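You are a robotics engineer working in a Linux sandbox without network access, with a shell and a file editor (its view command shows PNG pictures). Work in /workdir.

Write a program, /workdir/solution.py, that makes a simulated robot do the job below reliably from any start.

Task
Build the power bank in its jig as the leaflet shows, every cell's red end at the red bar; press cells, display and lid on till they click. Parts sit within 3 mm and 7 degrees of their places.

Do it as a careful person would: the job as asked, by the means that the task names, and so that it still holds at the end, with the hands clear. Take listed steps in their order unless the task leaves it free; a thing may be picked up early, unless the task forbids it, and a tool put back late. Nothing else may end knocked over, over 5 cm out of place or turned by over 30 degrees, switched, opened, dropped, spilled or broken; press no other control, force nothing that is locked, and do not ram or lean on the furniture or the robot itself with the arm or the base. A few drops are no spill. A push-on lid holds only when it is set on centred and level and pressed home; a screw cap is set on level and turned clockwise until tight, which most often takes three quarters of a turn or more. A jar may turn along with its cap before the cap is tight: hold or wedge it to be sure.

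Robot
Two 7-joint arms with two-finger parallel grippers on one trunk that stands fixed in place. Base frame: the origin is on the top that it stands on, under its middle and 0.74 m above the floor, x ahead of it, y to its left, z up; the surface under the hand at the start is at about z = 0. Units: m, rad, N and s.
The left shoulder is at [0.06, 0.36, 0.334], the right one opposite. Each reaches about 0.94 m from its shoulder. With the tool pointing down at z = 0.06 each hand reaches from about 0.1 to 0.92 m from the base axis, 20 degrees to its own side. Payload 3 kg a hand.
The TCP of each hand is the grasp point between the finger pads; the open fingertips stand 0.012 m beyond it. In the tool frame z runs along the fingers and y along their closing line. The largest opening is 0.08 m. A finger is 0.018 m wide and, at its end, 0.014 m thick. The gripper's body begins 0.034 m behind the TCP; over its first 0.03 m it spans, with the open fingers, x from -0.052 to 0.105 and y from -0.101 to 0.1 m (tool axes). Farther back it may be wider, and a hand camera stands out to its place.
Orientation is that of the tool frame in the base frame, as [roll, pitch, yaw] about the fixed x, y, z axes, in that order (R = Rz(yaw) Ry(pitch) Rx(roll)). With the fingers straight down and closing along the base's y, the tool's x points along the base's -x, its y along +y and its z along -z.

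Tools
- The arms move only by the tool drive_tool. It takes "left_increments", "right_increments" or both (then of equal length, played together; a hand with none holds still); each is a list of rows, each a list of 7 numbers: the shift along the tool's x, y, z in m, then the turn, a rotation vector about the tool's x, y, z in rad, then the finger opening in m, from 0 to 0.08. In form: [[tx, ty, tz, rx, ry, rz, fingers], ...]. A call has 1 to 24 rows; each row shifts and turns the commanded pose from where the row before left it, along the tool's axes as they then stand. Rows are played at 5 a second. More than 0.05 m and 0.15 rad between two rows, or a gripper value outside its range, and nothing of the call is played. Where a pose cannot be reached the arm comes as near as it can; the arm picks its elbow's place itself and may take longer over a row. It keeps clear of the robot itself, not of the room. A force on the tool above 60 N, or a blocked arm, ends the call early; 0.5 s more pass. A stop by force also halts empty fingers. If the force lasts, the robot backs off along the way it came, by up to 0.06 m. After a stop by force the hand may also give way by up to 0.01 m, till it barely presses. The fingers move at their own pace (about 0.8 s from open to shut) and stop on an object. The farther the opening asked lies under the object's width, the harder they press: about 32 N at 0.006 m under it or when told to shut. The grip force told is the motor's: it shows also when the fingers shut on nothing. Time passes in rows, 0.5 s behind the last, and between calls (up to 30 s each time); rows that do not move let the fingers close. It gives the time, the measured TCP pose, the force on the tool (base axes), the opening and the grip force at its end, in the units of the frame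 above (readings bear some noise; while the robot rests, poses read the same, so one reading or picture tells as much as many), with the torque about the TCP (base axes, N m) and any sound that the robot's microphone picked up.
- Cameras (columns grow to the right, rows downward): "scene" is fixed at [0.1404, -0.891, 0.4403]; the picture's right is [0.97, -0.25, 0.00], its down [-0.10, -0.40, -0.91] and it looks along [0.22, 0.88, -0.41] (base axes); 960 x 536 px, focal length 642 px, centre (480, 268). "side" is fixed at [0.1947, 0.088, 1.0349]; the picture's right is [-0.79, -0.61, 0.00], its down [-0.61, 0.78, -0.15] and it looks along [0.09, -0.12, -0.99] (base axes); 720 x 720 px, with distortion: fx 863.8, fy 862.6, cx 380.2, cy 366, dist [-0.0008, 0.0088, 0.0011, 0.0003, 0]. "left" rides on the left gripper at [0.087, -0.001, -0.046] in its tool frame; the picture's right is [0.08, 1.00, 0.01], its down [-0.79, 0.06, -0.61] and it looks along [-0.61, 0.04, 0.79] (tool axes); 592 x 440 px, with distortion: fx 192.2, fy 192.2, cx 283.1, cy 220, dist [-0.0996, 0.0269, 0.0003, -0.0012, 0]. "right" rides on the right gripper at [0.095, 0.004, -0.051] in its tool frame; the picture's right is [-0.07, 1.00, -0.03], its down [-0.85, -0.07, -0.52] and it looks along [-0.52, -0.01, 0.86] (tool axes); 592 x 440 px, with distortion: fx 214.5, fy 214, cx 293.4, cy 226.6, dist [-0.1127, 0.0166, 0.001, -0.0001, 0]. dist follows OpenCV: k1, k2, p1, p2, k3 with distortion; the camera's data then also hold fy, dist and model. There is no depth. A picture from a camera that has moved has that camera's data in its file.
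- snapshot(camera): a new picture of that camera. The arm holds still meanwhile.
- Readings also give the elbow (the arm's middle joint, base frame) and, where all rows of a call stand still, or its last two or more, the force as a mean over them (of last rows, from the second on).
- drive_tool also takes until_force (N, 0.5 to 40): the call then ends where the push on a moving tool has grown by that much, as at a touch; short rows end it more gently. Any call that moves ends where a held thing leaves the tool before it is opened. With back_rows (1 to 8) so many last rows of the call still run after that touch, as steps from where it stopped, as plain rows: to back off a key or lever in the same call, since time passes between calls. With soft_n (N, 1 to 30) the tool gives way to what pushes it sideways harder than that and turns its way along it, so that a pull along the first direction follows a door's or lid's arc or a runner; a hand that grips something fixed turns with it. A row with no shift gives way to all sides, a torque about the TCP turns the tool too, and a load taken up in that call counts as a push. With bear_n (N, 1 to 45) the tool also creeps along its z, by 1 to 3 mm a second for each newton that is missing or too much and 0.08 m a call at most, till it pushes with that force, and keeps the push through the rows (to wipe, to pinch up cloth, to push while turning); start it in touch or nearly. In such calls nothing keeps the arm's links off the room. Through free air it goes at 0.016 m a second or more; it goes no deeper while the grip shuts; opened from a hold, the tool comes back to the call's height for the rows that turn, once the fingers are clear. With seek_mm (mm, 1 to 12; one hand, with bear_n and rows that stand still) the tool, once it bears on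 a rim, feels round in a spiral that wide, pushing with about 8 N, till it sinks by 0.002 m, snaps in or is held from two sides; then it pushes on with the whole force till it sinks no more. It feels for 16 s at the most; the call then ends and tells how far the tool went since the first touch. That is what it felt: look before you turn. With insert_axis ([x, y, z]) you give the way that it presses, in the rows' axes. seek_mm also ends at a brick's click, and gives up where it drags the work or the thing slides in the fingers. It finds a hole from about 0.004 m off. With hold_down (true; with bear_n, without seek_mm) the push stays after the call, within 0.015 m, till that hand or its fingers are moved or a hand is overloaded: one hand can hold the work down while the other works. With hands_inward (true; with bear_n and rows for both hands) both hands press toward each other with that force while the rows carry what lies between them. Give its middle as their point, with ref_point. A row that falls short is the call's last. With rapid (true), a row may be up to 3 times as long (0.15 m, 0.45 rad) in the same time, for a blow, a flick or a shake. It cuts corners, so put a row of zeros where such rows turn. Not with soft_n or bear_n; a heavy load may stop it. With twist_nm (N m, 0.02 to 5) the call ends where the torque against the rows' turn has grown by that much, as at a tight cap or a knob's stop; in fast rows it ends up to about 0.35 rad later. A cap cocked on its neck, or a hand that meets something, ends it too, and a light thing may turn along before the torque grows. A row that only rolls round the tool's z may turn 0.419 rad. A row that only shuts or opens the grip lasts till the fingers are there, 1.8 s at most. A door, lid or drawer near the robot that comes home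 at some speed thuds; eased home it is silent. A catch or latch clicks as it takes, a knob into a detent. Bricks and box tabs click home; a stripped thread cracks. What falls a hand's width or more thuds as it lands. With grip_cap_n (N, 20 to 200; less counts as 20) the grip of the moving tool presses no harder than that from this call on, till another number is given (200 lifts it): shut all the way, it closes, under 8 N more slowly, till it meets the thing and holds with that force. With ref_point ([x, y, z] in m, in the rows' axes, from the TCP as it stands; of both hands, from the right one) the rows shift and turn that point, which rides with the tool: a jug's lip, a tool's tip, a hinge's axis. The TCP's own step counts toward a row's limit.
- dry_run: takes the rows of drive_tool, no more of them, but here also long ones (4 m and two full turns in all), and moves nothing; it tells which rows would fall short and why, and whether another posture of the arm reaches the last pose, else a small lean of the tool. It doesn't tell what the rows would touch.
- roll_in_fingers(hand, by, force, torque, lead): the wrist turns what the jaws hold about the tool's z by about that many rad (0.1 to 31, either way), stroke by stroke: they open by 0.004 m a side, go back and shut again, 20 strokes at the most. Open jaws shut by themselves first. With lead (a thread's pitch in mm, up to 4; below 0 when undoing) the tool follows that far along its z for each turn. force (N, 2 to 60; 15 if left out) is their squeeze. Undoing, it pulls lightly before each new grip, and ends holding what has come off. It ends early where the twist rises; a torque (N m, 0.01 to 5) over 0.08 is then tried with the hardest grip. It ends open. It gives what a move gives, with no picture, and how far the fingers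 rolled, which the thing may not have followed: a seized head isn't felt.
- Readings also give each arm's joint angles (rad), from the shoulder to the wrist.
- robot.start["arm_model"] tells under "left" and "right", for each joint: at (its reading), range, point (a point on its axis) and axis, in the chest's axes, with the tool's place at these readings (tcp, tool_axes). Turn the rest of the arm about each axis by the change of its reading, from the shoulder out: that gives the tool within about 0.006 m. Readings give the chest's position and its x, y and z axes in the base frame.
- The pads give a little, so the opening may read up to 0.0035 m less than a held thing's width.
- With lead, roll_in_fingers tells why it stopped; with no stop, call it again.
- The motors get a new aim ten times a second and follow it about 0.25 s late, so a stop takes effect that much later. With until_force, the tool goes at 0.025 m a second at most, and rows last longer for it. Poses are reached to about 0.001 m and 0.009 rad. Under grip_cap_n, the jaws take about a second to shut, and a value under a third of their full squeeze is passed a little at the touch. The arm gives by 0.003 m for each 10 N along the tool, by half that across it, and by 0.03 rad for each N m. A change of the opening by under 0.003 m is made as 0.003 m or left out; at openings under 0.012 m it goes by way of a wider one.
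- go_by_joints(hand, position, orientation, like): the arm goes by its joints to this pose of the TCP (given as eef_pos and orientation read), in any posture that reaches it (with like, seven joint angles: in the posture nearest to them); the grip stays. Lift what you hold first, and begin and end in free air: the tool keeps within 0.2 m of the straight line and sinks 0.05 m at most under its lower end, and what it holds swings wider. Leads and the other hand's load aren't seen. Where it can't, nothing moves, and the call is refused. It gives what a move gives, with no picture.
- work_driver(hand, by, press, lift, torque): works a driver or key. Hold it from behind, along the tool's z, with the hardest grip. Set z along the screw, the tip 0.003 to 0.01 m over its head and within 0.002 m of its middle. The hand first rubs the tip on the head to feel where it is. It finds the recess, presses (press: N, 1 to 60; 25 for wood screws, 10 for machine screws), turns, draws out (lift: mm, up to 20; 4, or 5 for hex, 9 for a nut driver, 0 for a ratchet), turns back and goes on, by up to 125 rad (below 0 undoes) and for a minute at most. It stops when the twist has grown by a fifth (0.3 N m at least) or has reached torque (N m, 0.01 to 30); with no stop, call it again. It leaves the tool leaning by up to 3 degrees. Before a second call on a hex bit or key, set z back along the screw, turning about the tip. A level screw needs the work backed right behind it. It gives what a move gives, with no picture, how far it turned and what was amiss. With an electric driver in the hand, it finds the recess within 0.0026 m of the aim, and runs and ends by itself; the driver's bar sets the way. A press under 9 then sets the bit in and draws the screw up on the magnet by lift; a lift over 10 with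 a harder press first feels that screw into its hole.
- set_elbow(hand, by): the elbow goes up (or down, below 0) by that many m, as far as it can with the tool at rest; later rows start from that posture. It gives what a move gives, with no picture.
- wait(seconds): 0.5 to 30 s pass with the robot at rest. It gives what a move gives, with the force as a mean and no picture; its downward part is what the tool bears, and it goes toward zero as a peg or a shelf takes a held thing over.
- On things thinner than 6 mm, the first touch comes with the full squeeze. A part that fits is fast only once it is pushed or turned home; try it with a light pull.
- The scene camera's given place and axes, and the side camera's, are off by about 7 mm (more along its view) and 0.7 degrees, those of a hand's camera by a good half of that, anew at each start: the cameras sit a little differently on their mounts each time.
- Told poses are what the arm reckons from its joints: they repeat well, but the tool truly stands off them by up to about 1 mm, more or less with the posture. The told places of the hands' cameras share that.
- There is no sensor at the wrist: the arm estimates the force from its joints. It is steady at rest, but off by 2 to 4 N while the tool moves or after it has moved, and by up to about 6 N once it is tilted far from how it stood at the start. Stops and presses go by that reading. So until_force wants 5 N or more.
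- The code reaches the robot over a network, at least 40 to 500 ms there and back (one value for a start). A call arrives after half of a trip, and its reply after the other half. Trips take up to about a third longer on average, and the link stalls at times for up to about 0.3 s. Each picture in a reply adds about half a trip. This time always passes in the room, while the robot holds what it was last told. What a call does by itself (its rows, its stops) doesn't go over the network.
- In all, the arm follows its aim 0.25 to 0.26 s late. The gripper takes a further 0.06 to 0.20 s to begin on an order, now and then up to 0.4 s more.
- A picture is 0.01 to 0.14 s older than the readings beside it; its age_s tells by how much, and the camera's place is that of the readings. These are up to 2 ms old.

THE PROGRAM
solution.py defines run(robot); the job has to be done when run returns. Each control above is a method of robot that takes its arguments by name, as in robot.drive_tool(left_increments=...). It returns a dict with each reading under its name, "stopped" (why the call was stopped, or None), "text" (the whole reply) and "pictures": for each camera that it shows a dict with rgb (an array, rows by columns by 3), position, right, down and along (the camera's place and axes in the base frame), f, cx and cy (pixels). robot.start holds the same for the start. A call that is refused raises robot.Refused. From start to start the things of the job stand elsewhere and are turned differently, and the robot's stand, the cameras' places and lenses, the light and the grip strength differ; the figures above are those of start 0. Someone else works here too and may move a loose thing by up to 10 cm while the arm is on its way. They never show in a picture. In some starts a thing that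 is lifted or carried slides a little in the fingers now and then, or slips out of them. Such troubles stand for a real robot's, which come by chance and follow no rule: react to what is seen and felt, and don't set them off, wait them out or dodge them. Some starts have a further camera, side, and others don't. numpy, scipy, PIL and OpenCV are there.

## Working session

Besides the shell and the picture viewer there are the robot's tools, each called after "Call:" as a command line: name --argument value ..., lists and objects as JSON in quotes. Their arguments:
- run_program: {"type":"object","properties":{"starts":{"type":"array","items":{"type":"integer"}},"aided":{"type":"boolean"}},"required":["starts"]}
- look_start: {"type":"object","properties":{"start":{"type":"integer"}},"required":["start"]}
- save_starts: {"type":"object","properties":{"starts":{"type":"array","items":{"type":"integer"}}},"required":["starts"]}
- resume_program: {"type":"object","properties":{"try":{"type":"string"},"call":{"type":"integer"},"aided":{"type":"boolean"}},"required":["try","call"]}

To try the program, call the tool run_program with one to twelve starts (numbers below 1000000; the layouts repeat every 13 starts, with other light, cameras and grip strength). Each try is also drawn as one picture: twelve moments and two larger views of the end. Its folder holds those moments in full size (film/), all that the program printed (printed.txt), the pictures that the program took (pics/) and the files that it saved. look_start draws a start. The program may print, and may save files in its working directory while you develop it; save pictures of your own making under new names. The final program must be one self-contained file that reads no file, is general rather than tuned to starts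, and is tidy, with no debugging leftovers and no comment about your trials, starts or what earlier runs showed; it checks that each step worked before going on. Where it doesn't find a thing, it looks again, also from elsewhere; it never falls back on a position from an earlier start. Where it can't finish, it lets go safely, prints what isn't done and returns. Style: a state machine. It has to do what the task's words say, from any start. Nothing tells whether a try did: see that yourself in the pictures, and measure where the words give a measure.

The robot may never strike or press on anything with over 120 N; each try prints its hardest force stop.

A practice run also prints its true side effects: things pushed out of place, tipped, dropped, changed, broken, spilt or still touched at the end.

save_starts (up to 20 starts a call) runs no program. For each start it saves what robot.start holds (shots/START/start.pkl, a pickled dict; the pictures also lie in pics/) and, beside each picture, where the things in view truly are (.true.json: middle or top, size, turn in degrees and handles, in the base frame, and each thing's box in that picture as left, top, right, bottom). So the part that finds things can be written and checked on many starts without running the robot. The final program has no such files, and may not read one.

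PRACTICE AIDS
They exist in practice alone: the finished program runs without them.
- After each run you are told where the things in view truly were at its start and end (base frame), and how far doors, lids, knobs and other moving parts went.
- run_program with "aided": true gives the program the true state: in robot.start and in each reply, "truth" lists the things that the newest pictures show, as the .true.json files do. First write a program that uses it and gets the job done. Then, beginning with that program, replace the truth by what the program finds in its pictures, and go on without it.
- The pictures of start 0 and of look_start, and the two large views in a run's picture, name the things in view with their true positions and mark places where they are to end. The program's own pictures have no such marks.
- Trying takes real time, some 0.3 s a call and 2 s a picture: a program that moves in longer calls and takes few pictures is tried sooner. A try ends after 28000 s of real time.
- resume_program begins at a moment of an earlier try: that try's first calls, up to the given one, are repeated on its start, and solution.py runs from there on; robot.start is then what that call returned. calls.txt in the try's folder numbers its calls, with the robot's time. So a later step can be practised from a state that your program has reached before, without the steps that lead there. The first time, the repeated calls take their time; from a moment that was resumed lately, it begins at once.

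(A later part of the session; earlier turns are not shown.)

```bash
cd /workdir && wc -l src/*.py && cat mk.sh && cat dev/ed.py
```

```text
    74 src/a_head.py
   396 src/b_shapes.py
   426 src/c_vision.py
   260 src/d_find.py
   155 src/e_arm.py
   278 src/f_bench.py
   495 src/g_job.py
  2084 total
#!/bin/bash
# ./mk.sh [until] [resume state file]   -> dev solution;   ./mk.sh final -> clean solution
cd /workdir
if [ "$1" = final ]; then cat src/*.py > solution.py; else cat src/*.py dev/hook.py > solution.py; echo "UNTIL=${1:-99}; RESUME='$2'" >> solution.py; [ -n "$3" ] && cat $3 >> solution.py; fi
python -c "exec(open('solution.py').read())" && wc -l solution.py
import re
def sub(f,a,b):
    f='/workdir/'+f; s=open(f).read(); assert s.count(a)==1,(f,a,s.count(a)); open(f,'w').write(s.replace(a,b))
def between(f,a,b,new):
    """replace from marker a up to (not including) marker b"""
    f='/workdir/'+f; s=open(f).read(); assert s.count(a)==1,(f,a,s.count(a)); i=s.index(a); j=s.index(b,i+1) if b else len(s); open(f,'w').write(s[:i]+new+s[j:])
A,B,C,D,E,F,G='src/a_head.py src/b_shapes.py src/c_vision.py src/d_find.py src/e_arm.py src/f_bench.py src/g_job.py'.split(); H='dev/hook.py'
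```

```bash
cd /workdir && cat src/g_job.py
```

```text
# ------------------------------------------------------------------------------------------- the job

# Places of the camera for the left hand (x, y, yaw, pitch); those of the right hand mirror them.
OVERVIEW = [(370, 370, 0, 0.45), (370, 210, 0, 0.45), (370, 50, 0, 0.45), (220, 20, -0.9, 0.45),
            (200, 130, -0.6, 0.55), (300, 250, 0, 0.58), (300, 380, 0, 0.58)]
ORBIT = [(0.5, 0), (0.5, 0.5), (-0.5, 0.5), (-0.5, 0), (-1.5, 0), (-1.5, 0.5), (-2.5, 0.3), (-2.5, 0)]
CLOSE_UP = [(0, -50), (0, 50), (1, 40), (1, -30), (2, -50), (2, 50)]    # quarter turns, place along the jig
OVERVIEW_HEIGHT = 260
HEIGHTS = (70, 140, 230, 330)   # at which a hand may cross the bench
NEAR = np.array([0.1, 0.1, 0.1, 3])     # poses whose columns differ by less count as one
# Where a part is tried in its seat, one place after another.
PECKS = [(0, 0), (0, -0.7), (0, 0.7), (0.7, 0), (-0.7, 0), (0.7, -0.7), (-0.7, 0.7), (0.7, 0.7), (-0.7, -0.7),
         (0, -1.6), (0, 1.6), (1.6, 0), (-1.6, 0)]
FIRMEST = 46    # N
PATIENCE = 22   # fresh starts and setbacks that one step may take


def squared(hold, grip, scale):
    """A part's pose in tool axes once the pads have turned it square and pushed it to the middle."""
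    across = hold[:3, :3] @ grip.across
    pivot = carry(hold, scale * np.array(grip.at) + 3 * Z)
    return pose(pivot * (1, 0, 1), turn_between(across, np.sign(across[1]) * Y)) @ pose(-pivot) @ hold


def nearest_same(kind, target, to):
    """Of the poses that leave a part as it is at the target, the one that is turned least from another."""
    if kind in ("cell", "button", "reflector"):
        axis = 1 if kind == "cell" else 2
        return nudged(to, np.r_[target[:3, 3] - to[:3, 3], turn_between(to[:3, axis], target[:3, axis])])
    return min((target @ same for same in SAME.get(kind, SPINS[:1])), key=lambda T: np.linalg.norm(difference(T, to)[3:]))


class Job:
    """The state machine: each state is a method that returns the next one."""

    def __init__(self, robot):
        self.robot = robot
        self.arms = [Arm(robot, name) for name in ("right", "left")]
        self.bench = Bench(self.arms)
        self.steps = list(STEPS)
        self.part = self.move = self.hold = self.aside = self.last_seen = None
        self.effort = self.pecks = self.presses = 0
        self.felt_home = False
        self.tried, self.looked_under = [], []

    def run(self):
        state = self.start
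        while state:
            try:
                state = state()
            except (Setback, self.robot.Refused) as trouble:
                print(f"Setback: {trouble}")
                self.effort += 1
                last = state in (self.give_up, self.finish)
                state = None if last else self.recover if self.effort < PATIENCE else self.give_up

    # Getting about

    def arc(self, start, goal, height, outward):
        """Stops from one pose to another at some height: straight up and across, or out along the fingers and round."""
        legs = []
        for end in (start, goal):
            away = -end[:3, 2] if outward else Z
            free = pose(away / away[2] * max(0, self.bench.level + HEIGHTS[0] - end[2, 3])) @ end
            ahead = np.clip(440 - backed(free, WRIST_BACK)[0, 3], 0, outward)
            legs.append([end, free, pose((ahead, 0, max(0, self.bench.level + height - free[2, 3]))) @ free])
        return legs[0][1:] + legs[1][::-1]

    def way(self, arm, goal, then=None):
        """Stops that take the hand and what it holds to a pose, clear of everything; None if there are none."""
        points = hand_points(arm.opening)
        held = self.part if self.hold is not None and arm is self.arm else None
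        if held:
            points = np.r_[points, carry(self.hold, skin(held.scale * held.shape.solids, 8))]
        for outward in (0, 170, 70):
            for height in HEIGHTS:
                stops = self.arc(arm.aim, goal, height, outward)
                needed = min(8, self.bench.clearance(carry(stops[0], points), held) - 1)
                if all(self.bench.clearance(carry(T, points), held) > needed for T in arm.between(stops[0], stops[1:-1], 30, 0.25)):
                    if arm.reaches(*stops, *([] if then is None else self.arc(goal, then, HEIGHTS[0], outward))):
                        return stops
                    break
        return None

    def go(self, goal, arm=None, **options):
        arm = arm or self.arm
        stops = self.way(arm, goal)
        if not stops:
            raise Setback(f"the {arm.name} hand has no clear way")
        arm.drive(*stops[:-1], *arm.between(stops[-2], [goal], 8)[-5:], stride=45 if self.hold is None else 30, **options)
        if np.linalg.norm(difference(arm.pose, goal) * (1, 1, 1, 100, 100, 100)) > 5 and "out of reach" not in arm.text:
            arm.aim = arm.pose
            arm.drive(goal, **options)

    def park(self, arm):
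        place = tool_pose((370, 460 * arm.side, 380), -arm.side * np.pi / 2)
        if np.linalg.norm(difference(arm.aim, place)) > 5:
            self.go(place, arm)

    def use(self, arm):
        self.park(self.arms[arm is self.arms[0]])
        self.arm = arm
        if arm.twisted:
            self.go(tool_pose((400, 280 * arm.side, 330)))
            arm.untwist()

    def look_from(self, eye, yaw, pitch=0.4):
        """A picture from a place, or from as near to it as the hand gets."""
        arm = self.arm
        inward = unit((300 * X - eye) * (1, 1, 0))
        for higher, aside, turn in itertools.product((0, 50, 120), (0, 40, 80, 140), (0, 0.8, -0.8, 1.6, -1.6)):
            tool = arm.eye_at(eye + higher * Z + aside * inward, yaw + turn, pitch)
            if arm.strain(tool) < 1 and arm.span(tool) > 215 and self.bench.clearance(carry(tool, hand_points(WIDEST))) > 8:
                if stops := self.way(arm, tool):
                    arm.drive(*stops, rest=1)
                    return arm.look()
        raise Setback("no place to look from")

    def look_round(self, place, yaw):
        """Pictures of a place from both sides."""
        side = carry(pose(turn=yaw * Z), 70 * Y)
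        eyes = [np.r_[place[:2], self.bench.level + 145] + way * side for way in (1, -1)]
        return [self.look_from(eye, yaw) for eye in sorted(eyes, key=lambda eye: np.linalg.norm(eye - self.arm.aim[:3, 3]))]

    # What the states share

    @property
    def step(self):
        return self.steps[0]

    @property
    def base(self):
        return next(thing for thing in self.bench.parts if thing.kind == self.step.base)

    @property
    def seat(self):
        if self.aside is not None:
            return self.aside
        return self.base.pose @ pose(self.bench.scale * np.array(self.step.at))

    @property
    def seated_tool(self):
        """The tool's pose when the part that it holds is in its seat."""
        return nearest_same(self.part.kind, self.seat, self.move.place @ self.hold) @ inverse(self.hold)

    @property
    def yaw(self):
        return self.arm.coordinates(self.arm.aim)[6]

    def overview(self, arm):
        """Pictures of the arm's half of the bench, from other places at each new attempt."""
        self.use(arm)
        shift = np.r_[circle(30)[5 * self.effort % 12], -40] if self.bench.jig else 0
        return [self.look_from(np.array([x, y * arm.side, OVERVIEW_HEIGHT]) + shift, yaw * arm.side, pitch)
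                for x, y, yaw, pitch in OVERVIEW]

    def refit_assembly(self, views):
        """The shell has some play in the jig and takes the other parts along; the board has some of its own."""
        for thing in self.bench.built:
            if thing.kind in ("shell", "board"):
                before = thing.pose
                fit(thing, views, stiffness((0.3, 0.3, 0.01), (1e-4, 1e-4, 0.005)), others=self.bench.parts, reaches=(2, 1.5, 1.5))
                for other in self.bench.built[1:] if thing.kind == "shell" else ():
                    other.pose = thing.pose @ inverse(before) @ other.pose

    def sight(self, part, views, span):
        """Fits a resting part to fresh pictures. Tells whether they, and the newest above all, bear it out."""
        others, expected, rated = self.bench.parts, part.pose, []
        for reach, count in ((span, 5), (3.5 * span, 10)):
            part.pose = expected
            slide(part, views, lattice((reach, count), (reach, count), (span / 2, 1), (0, 0), (0, 0), (span / 80, 1)), others)
            fit(part, views, stiffness((3, 3, 3), (0.1, 0.1, 0.1)), others=others, reaches=(3, 2, 1.5))
            part.pose = levelled(part)
            fit(part, views, stiffness((3, 3, 3), (1e-4, 1e-4, 0.1)), others=others, reaches=(1.5, 1.5))
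            rated.append((min(agreement(part, views, others)[0], 2 * agreement(part, views[-1:], others)[0]), part.pose))
            if rated[0][0] > 0.65:
                break
        share, part.pose = rated[-1] if rated[-1][0] > rated[0][0] + 0.1 else rated[0]
        return share > 0.4

    def off_seat(self, part):
        """How far a part's corners are from their places, sideways and upward."""
        off = part.corners() - part.at(nearest_same(part.kind, self.seat, part.pose)).corners()
        return np.linalg.norm(off[:, :2], axis=1).max(), off[:, 2].max()

    def in_seat(self, part):
        sideways, upward = self.off_seat(part)
        return sideways < 2.5 and upward < (9 if part.kind == "cell" else 3.5 if part.kind in PRESSES else 2.2)

    def moves(self, part):
        return moves(self.bench, self.arms, part, self.seat, LEANS if self.aside is None else ROUGH_LEANS)

    def choose_move(self):
        """Picks the best way to take the part to its seat that hasn't just gone wrong. Tells whether there is one."""
        for move in self.moves(self.part):
            if not any(move.arm is old.arm and np.allclose(move.pick / NEAR, old.pick / NEAR, atol=1) for old in self.tried):
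                self.use(move.arm)
                if self.way(move.arm, move.pick, then=move.place):
                    self.move = move
                    self.tried.append(move)
                    return True
        return False

    def measure_hold(self):
        """Looks at the part in the fingers. A small one counts as slid only once it has touched too soon."""
        if not self.holding():
            raise Setback(f"the {self.part.kind} isn't in the fingers")
        view = self.arm.look()
        steady, slid = (self.part.at(view.tool @ self.hold) for _ in range(2))
        axes, lever = view.tool[:3, :3], slid.pose[:3, 3] - carry(view.tool, (TIP - 3) * Z)
        fit(steady, [view], stiffness((0.4, 0.3, 0.01), (1e-4, 1e-4, 0.01), axes), reaches=(1.5, 1.5))
        slide(slid, [view], np.array([np.r_[np.cross(turn * axes[:, 1], lever) - (down + 2) * Z, turn * axes[:, 1]]
                                      for down, turn in lattice((6, 12), (min(0.2, 10 / slid.radius), 8))]))
        fit(slid, [view], stiffness((0.4, 0.3, 1), (1e-4, 0.03, 0.01), axes), reaches=(2, 1.5, 1.5))
        plain = agreement(slid, [view])[0] > max(agreement(steady, [view])[0] + 0.2, 0.45)
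        self.part.pose = (slid if plain and (self.pecks or slid.radius > 90) else steady).pose
        self.hold = inverse(view.tool) @ self.part.pose

    def holding(self):
        return self.hold is not None and max(0.3, self.width - 4) < self.arm.gap < self.width + 2.5

    @property
    def width(self):
        return self.part.scale * self.move.grip.width

    def let_go(self):
        arm = self.arm
        self.part.pose, self.hold = arm.pose @ self.hold, None
        arm.drive(opening=max(self.width, arm.gap) + 2 * LET_GO, rest=2)
        arm.drive(raised(arm.aim, 6), raised(arm.aim, 22), stride=6)

    @property
    def clicked(self):
        return any(arm.clicked for arm in self.arms)

    def bear_down(self):
        """Pushes ever harder, without drifting sideways, till a step after the click or up to the firmest push."""
        arm, start = self.arm, self.arm.pose
        for _ in range(20):
            clicked, step = self.clicked, np.clip((FIRMEST - arm.force[2]) / 6, 1.2, 2.5)
            stopped = arm.feel(pose((*difference(start, arm.pose)[:2] / 2, -step)) @ arm.aim, stride=1.3)
            if stopped or arm.force[2] > (10 if clicked else FIRMEST):
                return

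    def choose_aside(self):
        """Picks a free place for the part in hand. Tells whether there is one."""
        for self.aside in itertools.islice(self.bench.free_places(self.part), 8):
            if self.way(self.arm, raised(self.seated_tool, 20)):
                return True
        self.aside = None
        return False

    def lose(self):
        """Strikes off the part in hand, which isn't where it should be."""
        self.bench.loose.remove(self.part)
        self.last_seen, self.tried = self.part.middle, []
        return Setback(f"the {self.part.kind} isn't where it was")

    # The states

    def start(self):
        for arm in self.arms:
            x, y, z = arm.aim[:3, 3]
            arm.drive(raised(arm.aim, max(0, 330 - z)), tool_pose((410, y, 340)), opening=WIDEST)
        return self.survey

    def survey(self):
        bench, views, rigs = self.bench, [], [arm.rig for arm in self.arms]
        for arm in self.arms:
            views += self.overview(arm)
            for yaw, pitch in ORBIT:
                arm.drive(arm.eye_at(310 * X, yaw * arm.side, pitch, 240), rest=1)
                views.append(arm.look())
            balance_colours(arm.rig, views)
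        calibrate_by_landmarks(views, rigs)
        bench.plan = Plan(views, bench.level + 10)
        bench.find_fixtures(bench.plan)
        bench.loose = []
        bench.find_jig(bench.plan)
        if not bench.jig:
            raise Setback("the jig isn't in sight")
        calibrate_by_edges([bench.jig], views, rigs)
        bench.measure()
        bench.find_parts(bench.plan)
        for arm in self.arms[::-1]:
            self.use(arm)
            for quarters, along in CLOSE_UP:
                tool = tool_pose(bench.jig.place((along, 0, 62)), heading(bench.jig.pose[:3, 1]) - arm.side * quarters * np.pi / 2)
                views.append(self.look_from(carry(tool, arm.rig.camera[:3, 3]), arm.coordinates(tool)[6], 0))
        calibrate_by_edges([thing for thing in bench.parts if thing.kind in ("jig", "shell", "lid", "board")], views, rigs)
        bench.measure()
        for thing in bench.parts:
            thing.pose = levelled(thing)
        return self.next_step

    def next_step(self):
        bench, self.aside, self.felt_home = self.bench, None, False
        self.effort += 1
        if not self.steps or self.effort > PATIENCE:
            return self.give_up if self.steps else self.finish
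        wanted = [thing for thing in bench.loose if thing.kind == self.step.kind]
        if not wanted or self.last_seen is not None:
            return self.search
        for self.part in filter(self.in_seat, wanted):
            if self.presses < 2:
                return self.check
        for self.part in bench.in_the_way(wanted[0].at(self.seat)):
            if self.part not in wanted:
                return self.make_room
            wanted = [self.part]
        for self.part in sorted(wanted, key=lambda thing: next((move.cost for move in self.moves(thing)), 99)):
            if self.choose_move():
                return self.approach
        return self.make_room

    def make_room(self):
        """Lays a part that is in the way or hard to grip on a free place; failing that, a thing that crowds it."""
        wanted, seat = self.part, self.seat

        def suits(thing):
            return thing.kind != self.step.kind or any(moves(self.bench, self.arms, thing, seat, LEANS[:3]))

        gaps = {thing: thing.distances(wanted.corners()).min() for thing in self.bench.loose if thing.kind in STABLE}
        for self.part in sorted(gaps, key=lambda thing: (thing is not wanted, gaps[thing])):
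            for self.aside in itertools.islice(self.bench.free_places(self.part, suits), 5 * int(gaps[self.part] < 35)):
                if self.choose_move():
                    return self.approach
        self.tried, self.presses = [], 0
        raise Setback(f"no hand gets at the {wanted.kind}")

    def search(self):
        """Looks for a missing part: where it was last seen, then all over the bench, then under what may cover it."""
        bench, place, self.last_seen = self.bench, self.last_seen, None
        if place is not None:
            self.use(max(self.arms, key=lambda arm: arm.side * place[1] + 100 * (arm is self.arm)))
            eyes = np.c_[place[:2] + circle(75)[::3], np.full(4, bench.level + 200)]
            bench.find_parts(Plan([self.look_from(eye, self.arm.easy_yaw(place)) for eye in eyes], bench.level + 10))
            return self.next_step
        bench.plan = Plan([view for arm in self.arms for view in self.overview(arm)], bench.level + 10)
        bench.loose = [thing for thing in bench.loose if agreement(thing, bench.plan.views, bench.parts)[0] > 0.25]
        bench.find_parts(bench.plan)
        if any(thing.kind == self.step.kind for thing in bench.loose):
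            return self.next_step
        for self.part in bench.loose:
            if self.part.kind == "lid" and self.part not in self.looked_under:
                self.looked_under.append(self.part)
                self.last_seen = self.part.middle
                return self.make_room
        bench.doubted = []
        raise Setback(f"no {self.step.kind} is in sight")

    def approach(self):
        arm, part, planned = self.arm, self.part, self.part.pose

        def confirmed_pick(span):
            expected = part.at(part.pose)
            if not self.sight(part, views, span):
                self.bench.doubted.append(expected)
                raise self.lose()
            return nearest_same(part.kind, part.pose, planned) @ inverse(planned) @ self.move.pick

        views = self.look_round(part.middle, arm.coordinates(self.move.pick)[6])
        back = part.scale * (part.shape.high[2] - self.move.grip.at[2]) + 4
        self.go(backed(confirmed_pick(4), back + 3), opening=opening_for(self.move.grip, part.scale), rest=2)
        views.append(arm.look())
        self.move = self.move._replace(pick=confirmed_pick(1))
        arm.home_in(backed(self.move.pick, back), [TIP * Z], 0.8)
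        return self.grasp

    def grasp(self):
        arm, part, move = self.arm, self.part, self.move
        arm.feel(move.pick, stride=3, until_force=TOUCH + 2)
        if np.linalg.norm(difference(arm.pose, move.pick)[:3]) > 2:
            raise Setback(f"the fingers met something beside the {part.kind}")
        arm.drive(opening=0, rest=2)
        tool = arm.look().tool
        self.hold = squared(nearest_same(part.kind, inverse(tool) @ part.pose, move.hold), move.grip, part.scale)
        if not self.holding():
            raise Setback(f"the fingers didn't close on the {part.kind}")
        arm.drive(raised(arm.aim, 16), stride=4)
        self.pecks = self.presses = 0
        return self.bring

    def bring(self):
        self.go(raised(self.seated_tool, self.step.entry + 15 if self.aside is None else 20), rest=1)
        self.measure_hold()
        return self.insert if self.aside is None else self.lay_aside

    def lay_aside(self):
        self.arm.drive(raised(self.seated_tool, 6), stride=5)
        self.arm.feel(raised(self.seated_tool, -2), stride=1, until_force=TOUCH)
        self.let_go()
        return self.next_step

    def insert(self):
        """Lowers the part till it touches. If that is too soon, it is lifted and tried a little to one side."""
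        arm, part, step = self.arm, self.part, self.step
        tool = pose(self.seat[:3, :2] @ PECKS[self.pecks % len(PECKS)]) @ raised(self.seated_tool, self.move.drop)
        depth = max(step.entry * part.scale - self.move.drop, 0) + 1.5
        over = raised(tool, depth)
        arm.home_in(over, part.at(self.hold).corners(), 0.4)
        for force in (TOUCH, 2 * TOUCH):
            arm.feel(raised(arm.aim, tool[2, 3] - force / TOUCH - arm.aim[2, 3]), stride=1.5, rest=1, until_force=force)
            left = arm.pose[2, 3] - tool[2, 3]
            if left < step.slack or left < 0.55 * depth and (self.pecks > 8 or self.clicked):
                self.let_go()
                part.pose, self.felt_home = nearest_same(part.kind, self.seat, part.pose), left < 2.5
                return self.press if part.kind in PRESSES else self.check
            if left > 0.55 * depth:
                break
        arm.drive(raised(arm.aim, over[2, 3] - arm.aim[2, 3]), stride=3)
        self.pecks += 1
        if self.pecks % 5 == 0:
            raise Setback(f"the {part.kind} doesn't go in")
        return self.bring

    def press(self):
        """Presses the part till it clicks, if it rests no higher than one that is set on well."""
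        arm, part = self.arm, self.part
        self.presses += 1
        for at, gap in PRESSES[part.kind]:
            tool = min((tool_pose(carry(self.seat, part.scale * np.array(at)) + TIP * Z, heading(way * self.seat[:3, 0]))
                        for way in (1, -1)), key=lambda tool: abs(arm.coordinates(tool)[6] - self.yaw) + 9 * (arm.strain(tool) > 1))
            arm.drive(opening=gap, rest=1)
            self.go(raised(tool, 14))
            touched = arm.feel(raised(tool, -5), stride=2, until_force=TOUCH)
            if touched and self.in_seat(part.at(raised(self.seat, arm.pose[2, 3] - tool[2, 3] - 1))):
                self.bear_down()
            left = arm.pose[2, 3] - tool[2, 3]
            arm.drive(raised(tool, max(left, 9)), raised(tool, 25), stride=7)
            self.felt_home = -2.5 < left < 2.8 and (self.clicked or self.presses > 1 and left < 0.5)
            if self.felt_home and left < 1.3:
                break
        return self.check

    def check(self):
        """Sees whether the part sits in its place. One that was felt to go home needs less proof."""
        part, bench = self.part, self.bench
        views = self.look_round((self.seat[:3, 3] + bench.jig.middle) / 2, self.yaw)
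        self.refit_assembly(views)
        part.pose = seat = nearest_same(part.kind, self.seat, part.pose)
        fit(part, views, stiffness((0.5, 0.5, 0.3), (0.01, 0.01, 0.01)), others=bench.parts, reaches=(2, 1.5, 1.5))
        if agreement(part, views, bench.parts)[0] < (0.15 if self.felt_home else 0.55):
            part.pose = raised(seat, 3)
            if not self.sight(part, views, 6):
                raise self.lose()
        if not self.in_seat(part):
            raise Setback(f"the {part.kind} sits askew")
        if part.kind in PRESSES and not self.felt_home:
            return self.press if self.presses < 2 else self.next_step
        has_play = part.kind in ("shell", "board")
        part.pose = pose((*part.pose[:2, 3], seat[2, 3]), heading(part.pose[:3, 0]) * Z) if has_play else seat
        bench.loose.remove(part)
        bench.built.append(part)
        self.steps.pop(0)
        self.effort, self.presses, self.tried = 0, 0, []
        for arm in self.arms:
            arm.clicked = False
        return self.next_step

    def recover(self):
        """Gets clear after a setback and finds the state to go on from."""
        arm = self.arm
        if self.hold is not None and not self.holding():
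            self.let_go()
            if self.aside is None and self.off_seat(self.part)[0] < 8:
                return self.check
            self.lose()
        arm.drive(raised(arm.aim, 20), stride=5)
        if self.hold is None:
            return self.next_step if self.bench.loose or self.bench.built else self.survey
        if self.aside is None:
            self.refit_assembly(self.look_round(self.bench.jig.middle, self.yaw))
            if self.pecks > len(PECKS) and self.part.kind in STABLE:
                self.choose_aside()
        return self.bring

    def give_up(self):
        print("Not done:", ", ".join(step.kind for step in self.steps))
        if self.holding():
            if self.choose_aside():
                self.go(raised(self.seated_tool, 20))
            self.arm.feel(raised(self.arm.aim, self.bench.level + TIP - self.arm.aim[2, 3]), stride=1.5, until_force=TOUCH)
            self.let_go()
        return self.finish

    def finish(self):
        self.park(self.arm)


def run(robot):
    Job(robot).run()
```

```bash
cd /workdir && cat src/e_arm.py
```

```text
# ------------------------------------------------------------------------------------------ the arms

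DOWN = pose(turn=np.pi * Y)     # fingers down, camera toward the robot
TIP = 12.0                      # from the TCP to the fingertips
WIDEST = 80.0
WRIST_MIDDLE, WRIST_RANGE = 0.785, 2.86
WRIST_BACK, WRIST_ASIDE = 207.0, 88.0
PLAIN_POSTURE = [0, 0, 0, 2.4, 0, 0.8, 0]
TOUCH = 6.0                     # N


def tool_pose(at, yaw=0.0, pitch=0.0):
    return pose(at, yaw * Z) @ DOWN @ pose(turn=pitch * Y)


def backed(tool, by):
    return tool @ pose(-by * Z)


class Setback(Exception):
    """Something didn't go as planned; the step is taken up again from a fresh look."""


class Arm:
    def __init__(self, robot, name):
        start = robot.start
        chest = pose(1000 * np.array(start["chest position"]))
        chest[:3, :3] = np.array(start["chest axes"]).T
        self.robot, self.name, self.rig = robot, name, Rig(start["arm_model"][name], chest)
        self.clicked = False
        self.read(start)
        self.aim, self.opening = self.told, min(self.gap, WIDEST)
        self.shoulder = self.rig.joint_lines(self.joints)[1][1]
        self.side = np.sign(self.shoulder[1])
        self.looks = 0
        self.view(start["pictures"][name])

    def read(self, reply):
        def reading(key):
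            return np.array(reply[f"{self.name}_{key}"], float)

        self.told = pose(1000 * reading("eef_pos"), Rotation.from_euler("xyz", reading("orientation")).as_rotvec())
        self.joints, self.force, self.gap = reading("joint angles"), reading("wrist_force"), 1000 * reading("finger_gap")
        self.stopped, self.text = reply.get("stopped"), reply.get("text", "")
        self.clicked |= any(sound in str(reply.get("heard")) for sound in ("snap", "click"))

    @property
    def pose(self):
        return self.rig.true_pose(self.told, self.joints)

    @property
    def twisted(self):
        return np.abs(self.joints[[0, 2]]).max() > 1.6

    def untwist(self):
        """Brings the elbow back to the top, with the tool where it is."""
        self.read(self.robot.go_by_joints(hand=self.name, position=(self.told[:3, 3] / 1000).tolist(), like=PLAIN_POSTURE,
                                          orientation=Rotation.from_matrix(self.told[:3, :3]).as_euler("xyz").tolist()))
        self.aim = self.told

    def view(self, picture):
        """The camera's place is told more finely than the tool's, so the offset between the two is averaged."""
        view = View(picture, self.rig, self.joints, self.gap)
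        self.looks += 1
        self.rig.camera = nudged(self.rig.camera, difference(inverse(self.told) @ view.told, self.rig.camera) / self.looks)
        return view

    def look(self):
        return self.view(self.robot.snapshot(camera=self.name)["pictures"][self.name])

    def eye_at(self, place, yaw, pitch, distance=0):
        """The tool pose from which the camera faces a place at this distance."""
        camera = tool_pose((0, 0, 0), yaw, pitch) @ self.rig.camera
        return tool_pose(place - carry(camera, distance * Z), yaw, pitch)

    def easy_yaw(self, at):
        """The yaw at which the wrist is in the middle of its range."""
        return heading(at - self.shoulder) - self.side * WRIST_MIDDLE

    def coordinates(self, tool):
        """A tool pose as place, lean and the yaw to which the wrist has to be wound."""
        lean = turn_between(-Z, tool[:3, 2])
        easy = self.easy_yaw(tool[:3, 3])
        return np.r_[tool[:3, 3], lean, easy + wrapped(heading(-(pose(turn=-lean) @ tool)[:3, 0]) - easy)]

    def span(self, tool):
        """How far the wrist is from the shoulder with the elbow at the top."""
        x, y, z = (backed(tool, WRIST_BACK)[:3, 3] - self.shoulder) @ tool[:3, :3]
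        return np.hypot(np.hypot(x, y) - WRIST_ASIDE, z)

    def strain(self, tool):
        """How awkward a pose is for the arm; over 1 it is out of the question."""
        wound = abs(self.coordinates(tool)[6] - self.easy_yaw(tool[:3, 3])) / (WRIST_RANGE - 0.25)
        return max(wound, abs(self.span(tool) - 445) / 260, (50 - self.side * tool[1, 3]) / 320) ** 3

    def between(self, start, stops, stride, turn=0.14):
        """Poses that lead from start through the stops, at most stride and turn apart."""
        poses = []
        for a, b in itertools.pairwise(map(self.coordinates, [start, *stops])):
            way = b - a
            count = max(np.linalg.norm(way[:3]) / stride, (np.linalg.norm(way[3:6]) + abs(way[6])) / turn)
            for at in np.linspace(a, b, int(np.ceil(count - 1e-6)) + 1)[1:]:
                poses.append(pose(at[:3], at[3:6]) @ tool_pose((0, 0, 0), at[6]))
        return poses

    def rows(self, poses):
        """The rows that lead through the poses, rounded as the robot rounds them, and where they end."""
        rows, aim = [], self.aim
        for target in poses:
            row = np.r_[difference(inverse(aim) @ target, np.eye(4)), self.opening]
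            rows.append((row / (1000, 1000, 1000, 1, 1, 1, 1000)).round(4).tolist())
            aim = aim @ pose(1000 * np.array(rows[-1][:3]), rows[-1][3:6])
        return {f"{self.name}_increments": rows}, aim

    def reaches(self, *stops):
        poses = self.between(self.aim, stops, 900, 2.0) or [self.aim]
        return not any("fall short" in key for key in self.robot.dry_run(**self.rows(poses[:24])[0]))

    def feel(self, *stops, stride=45, opening=None, rest=0, **options):
        """Drives through the stops and rests for so many rows. Returns why it was stopped, if it was."""
        if opening is not None:
            self.opening = float(np.clip(opening, 0, WIDEST))
        poses = self.between(self.aim, stops, stride)
        poses += [stops[-1] if stops else self.aim] * max(rest, not poses)
        for first in range(0, len(poses), 24):
            rows, self.aim = self.rows(poses[first:first + 24])
            self.read(self.robot.drive_tool(**rows, **options))
            if "on the row's line" in self.text:
                way = unit(poses[-1][:3, 3] - poses[0][:3, 3])
                self.aim = pose(way * dot(way, difference(self.pose, self.aim)[:3])) @ self.aim
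            elif self.stopped or "bear_n" in options:
                self.aim = self.pose
            if self.stopped:
                break
        return self.stopped

    def drive(self, *stops, **options):
        if self.feel(*stops, **options):
            raise Setback(f"the {self.name} arm was stopped: {self.stopped}")

    def home_in(self, target, points, tolerance, tries=4):
        """Comes down on a pose till these points of the tool are within tolerance of their places, seen from above.

        The arm leaves out tiny steps, so each try starts with a hop.
        """
        for attempt in range(tries):
            self.drive(nudged(target, np.array([0, 0, 5, 0, 0, 0.025])), raised(target, 2.5), target, rest=1)
            off = np.linalg.norm((carry(self.pose, points) - carry(target, points))[:, :2], axis=1).max()
            self.aim = nudged(self.aim, difference(self.pose, target) * (1 if off > 0.8 else 0.5))
            if off < tolerance:
                return
        if off > 2:
            raise Setback(f"the {self.name} arm doesn't get to its place")
```

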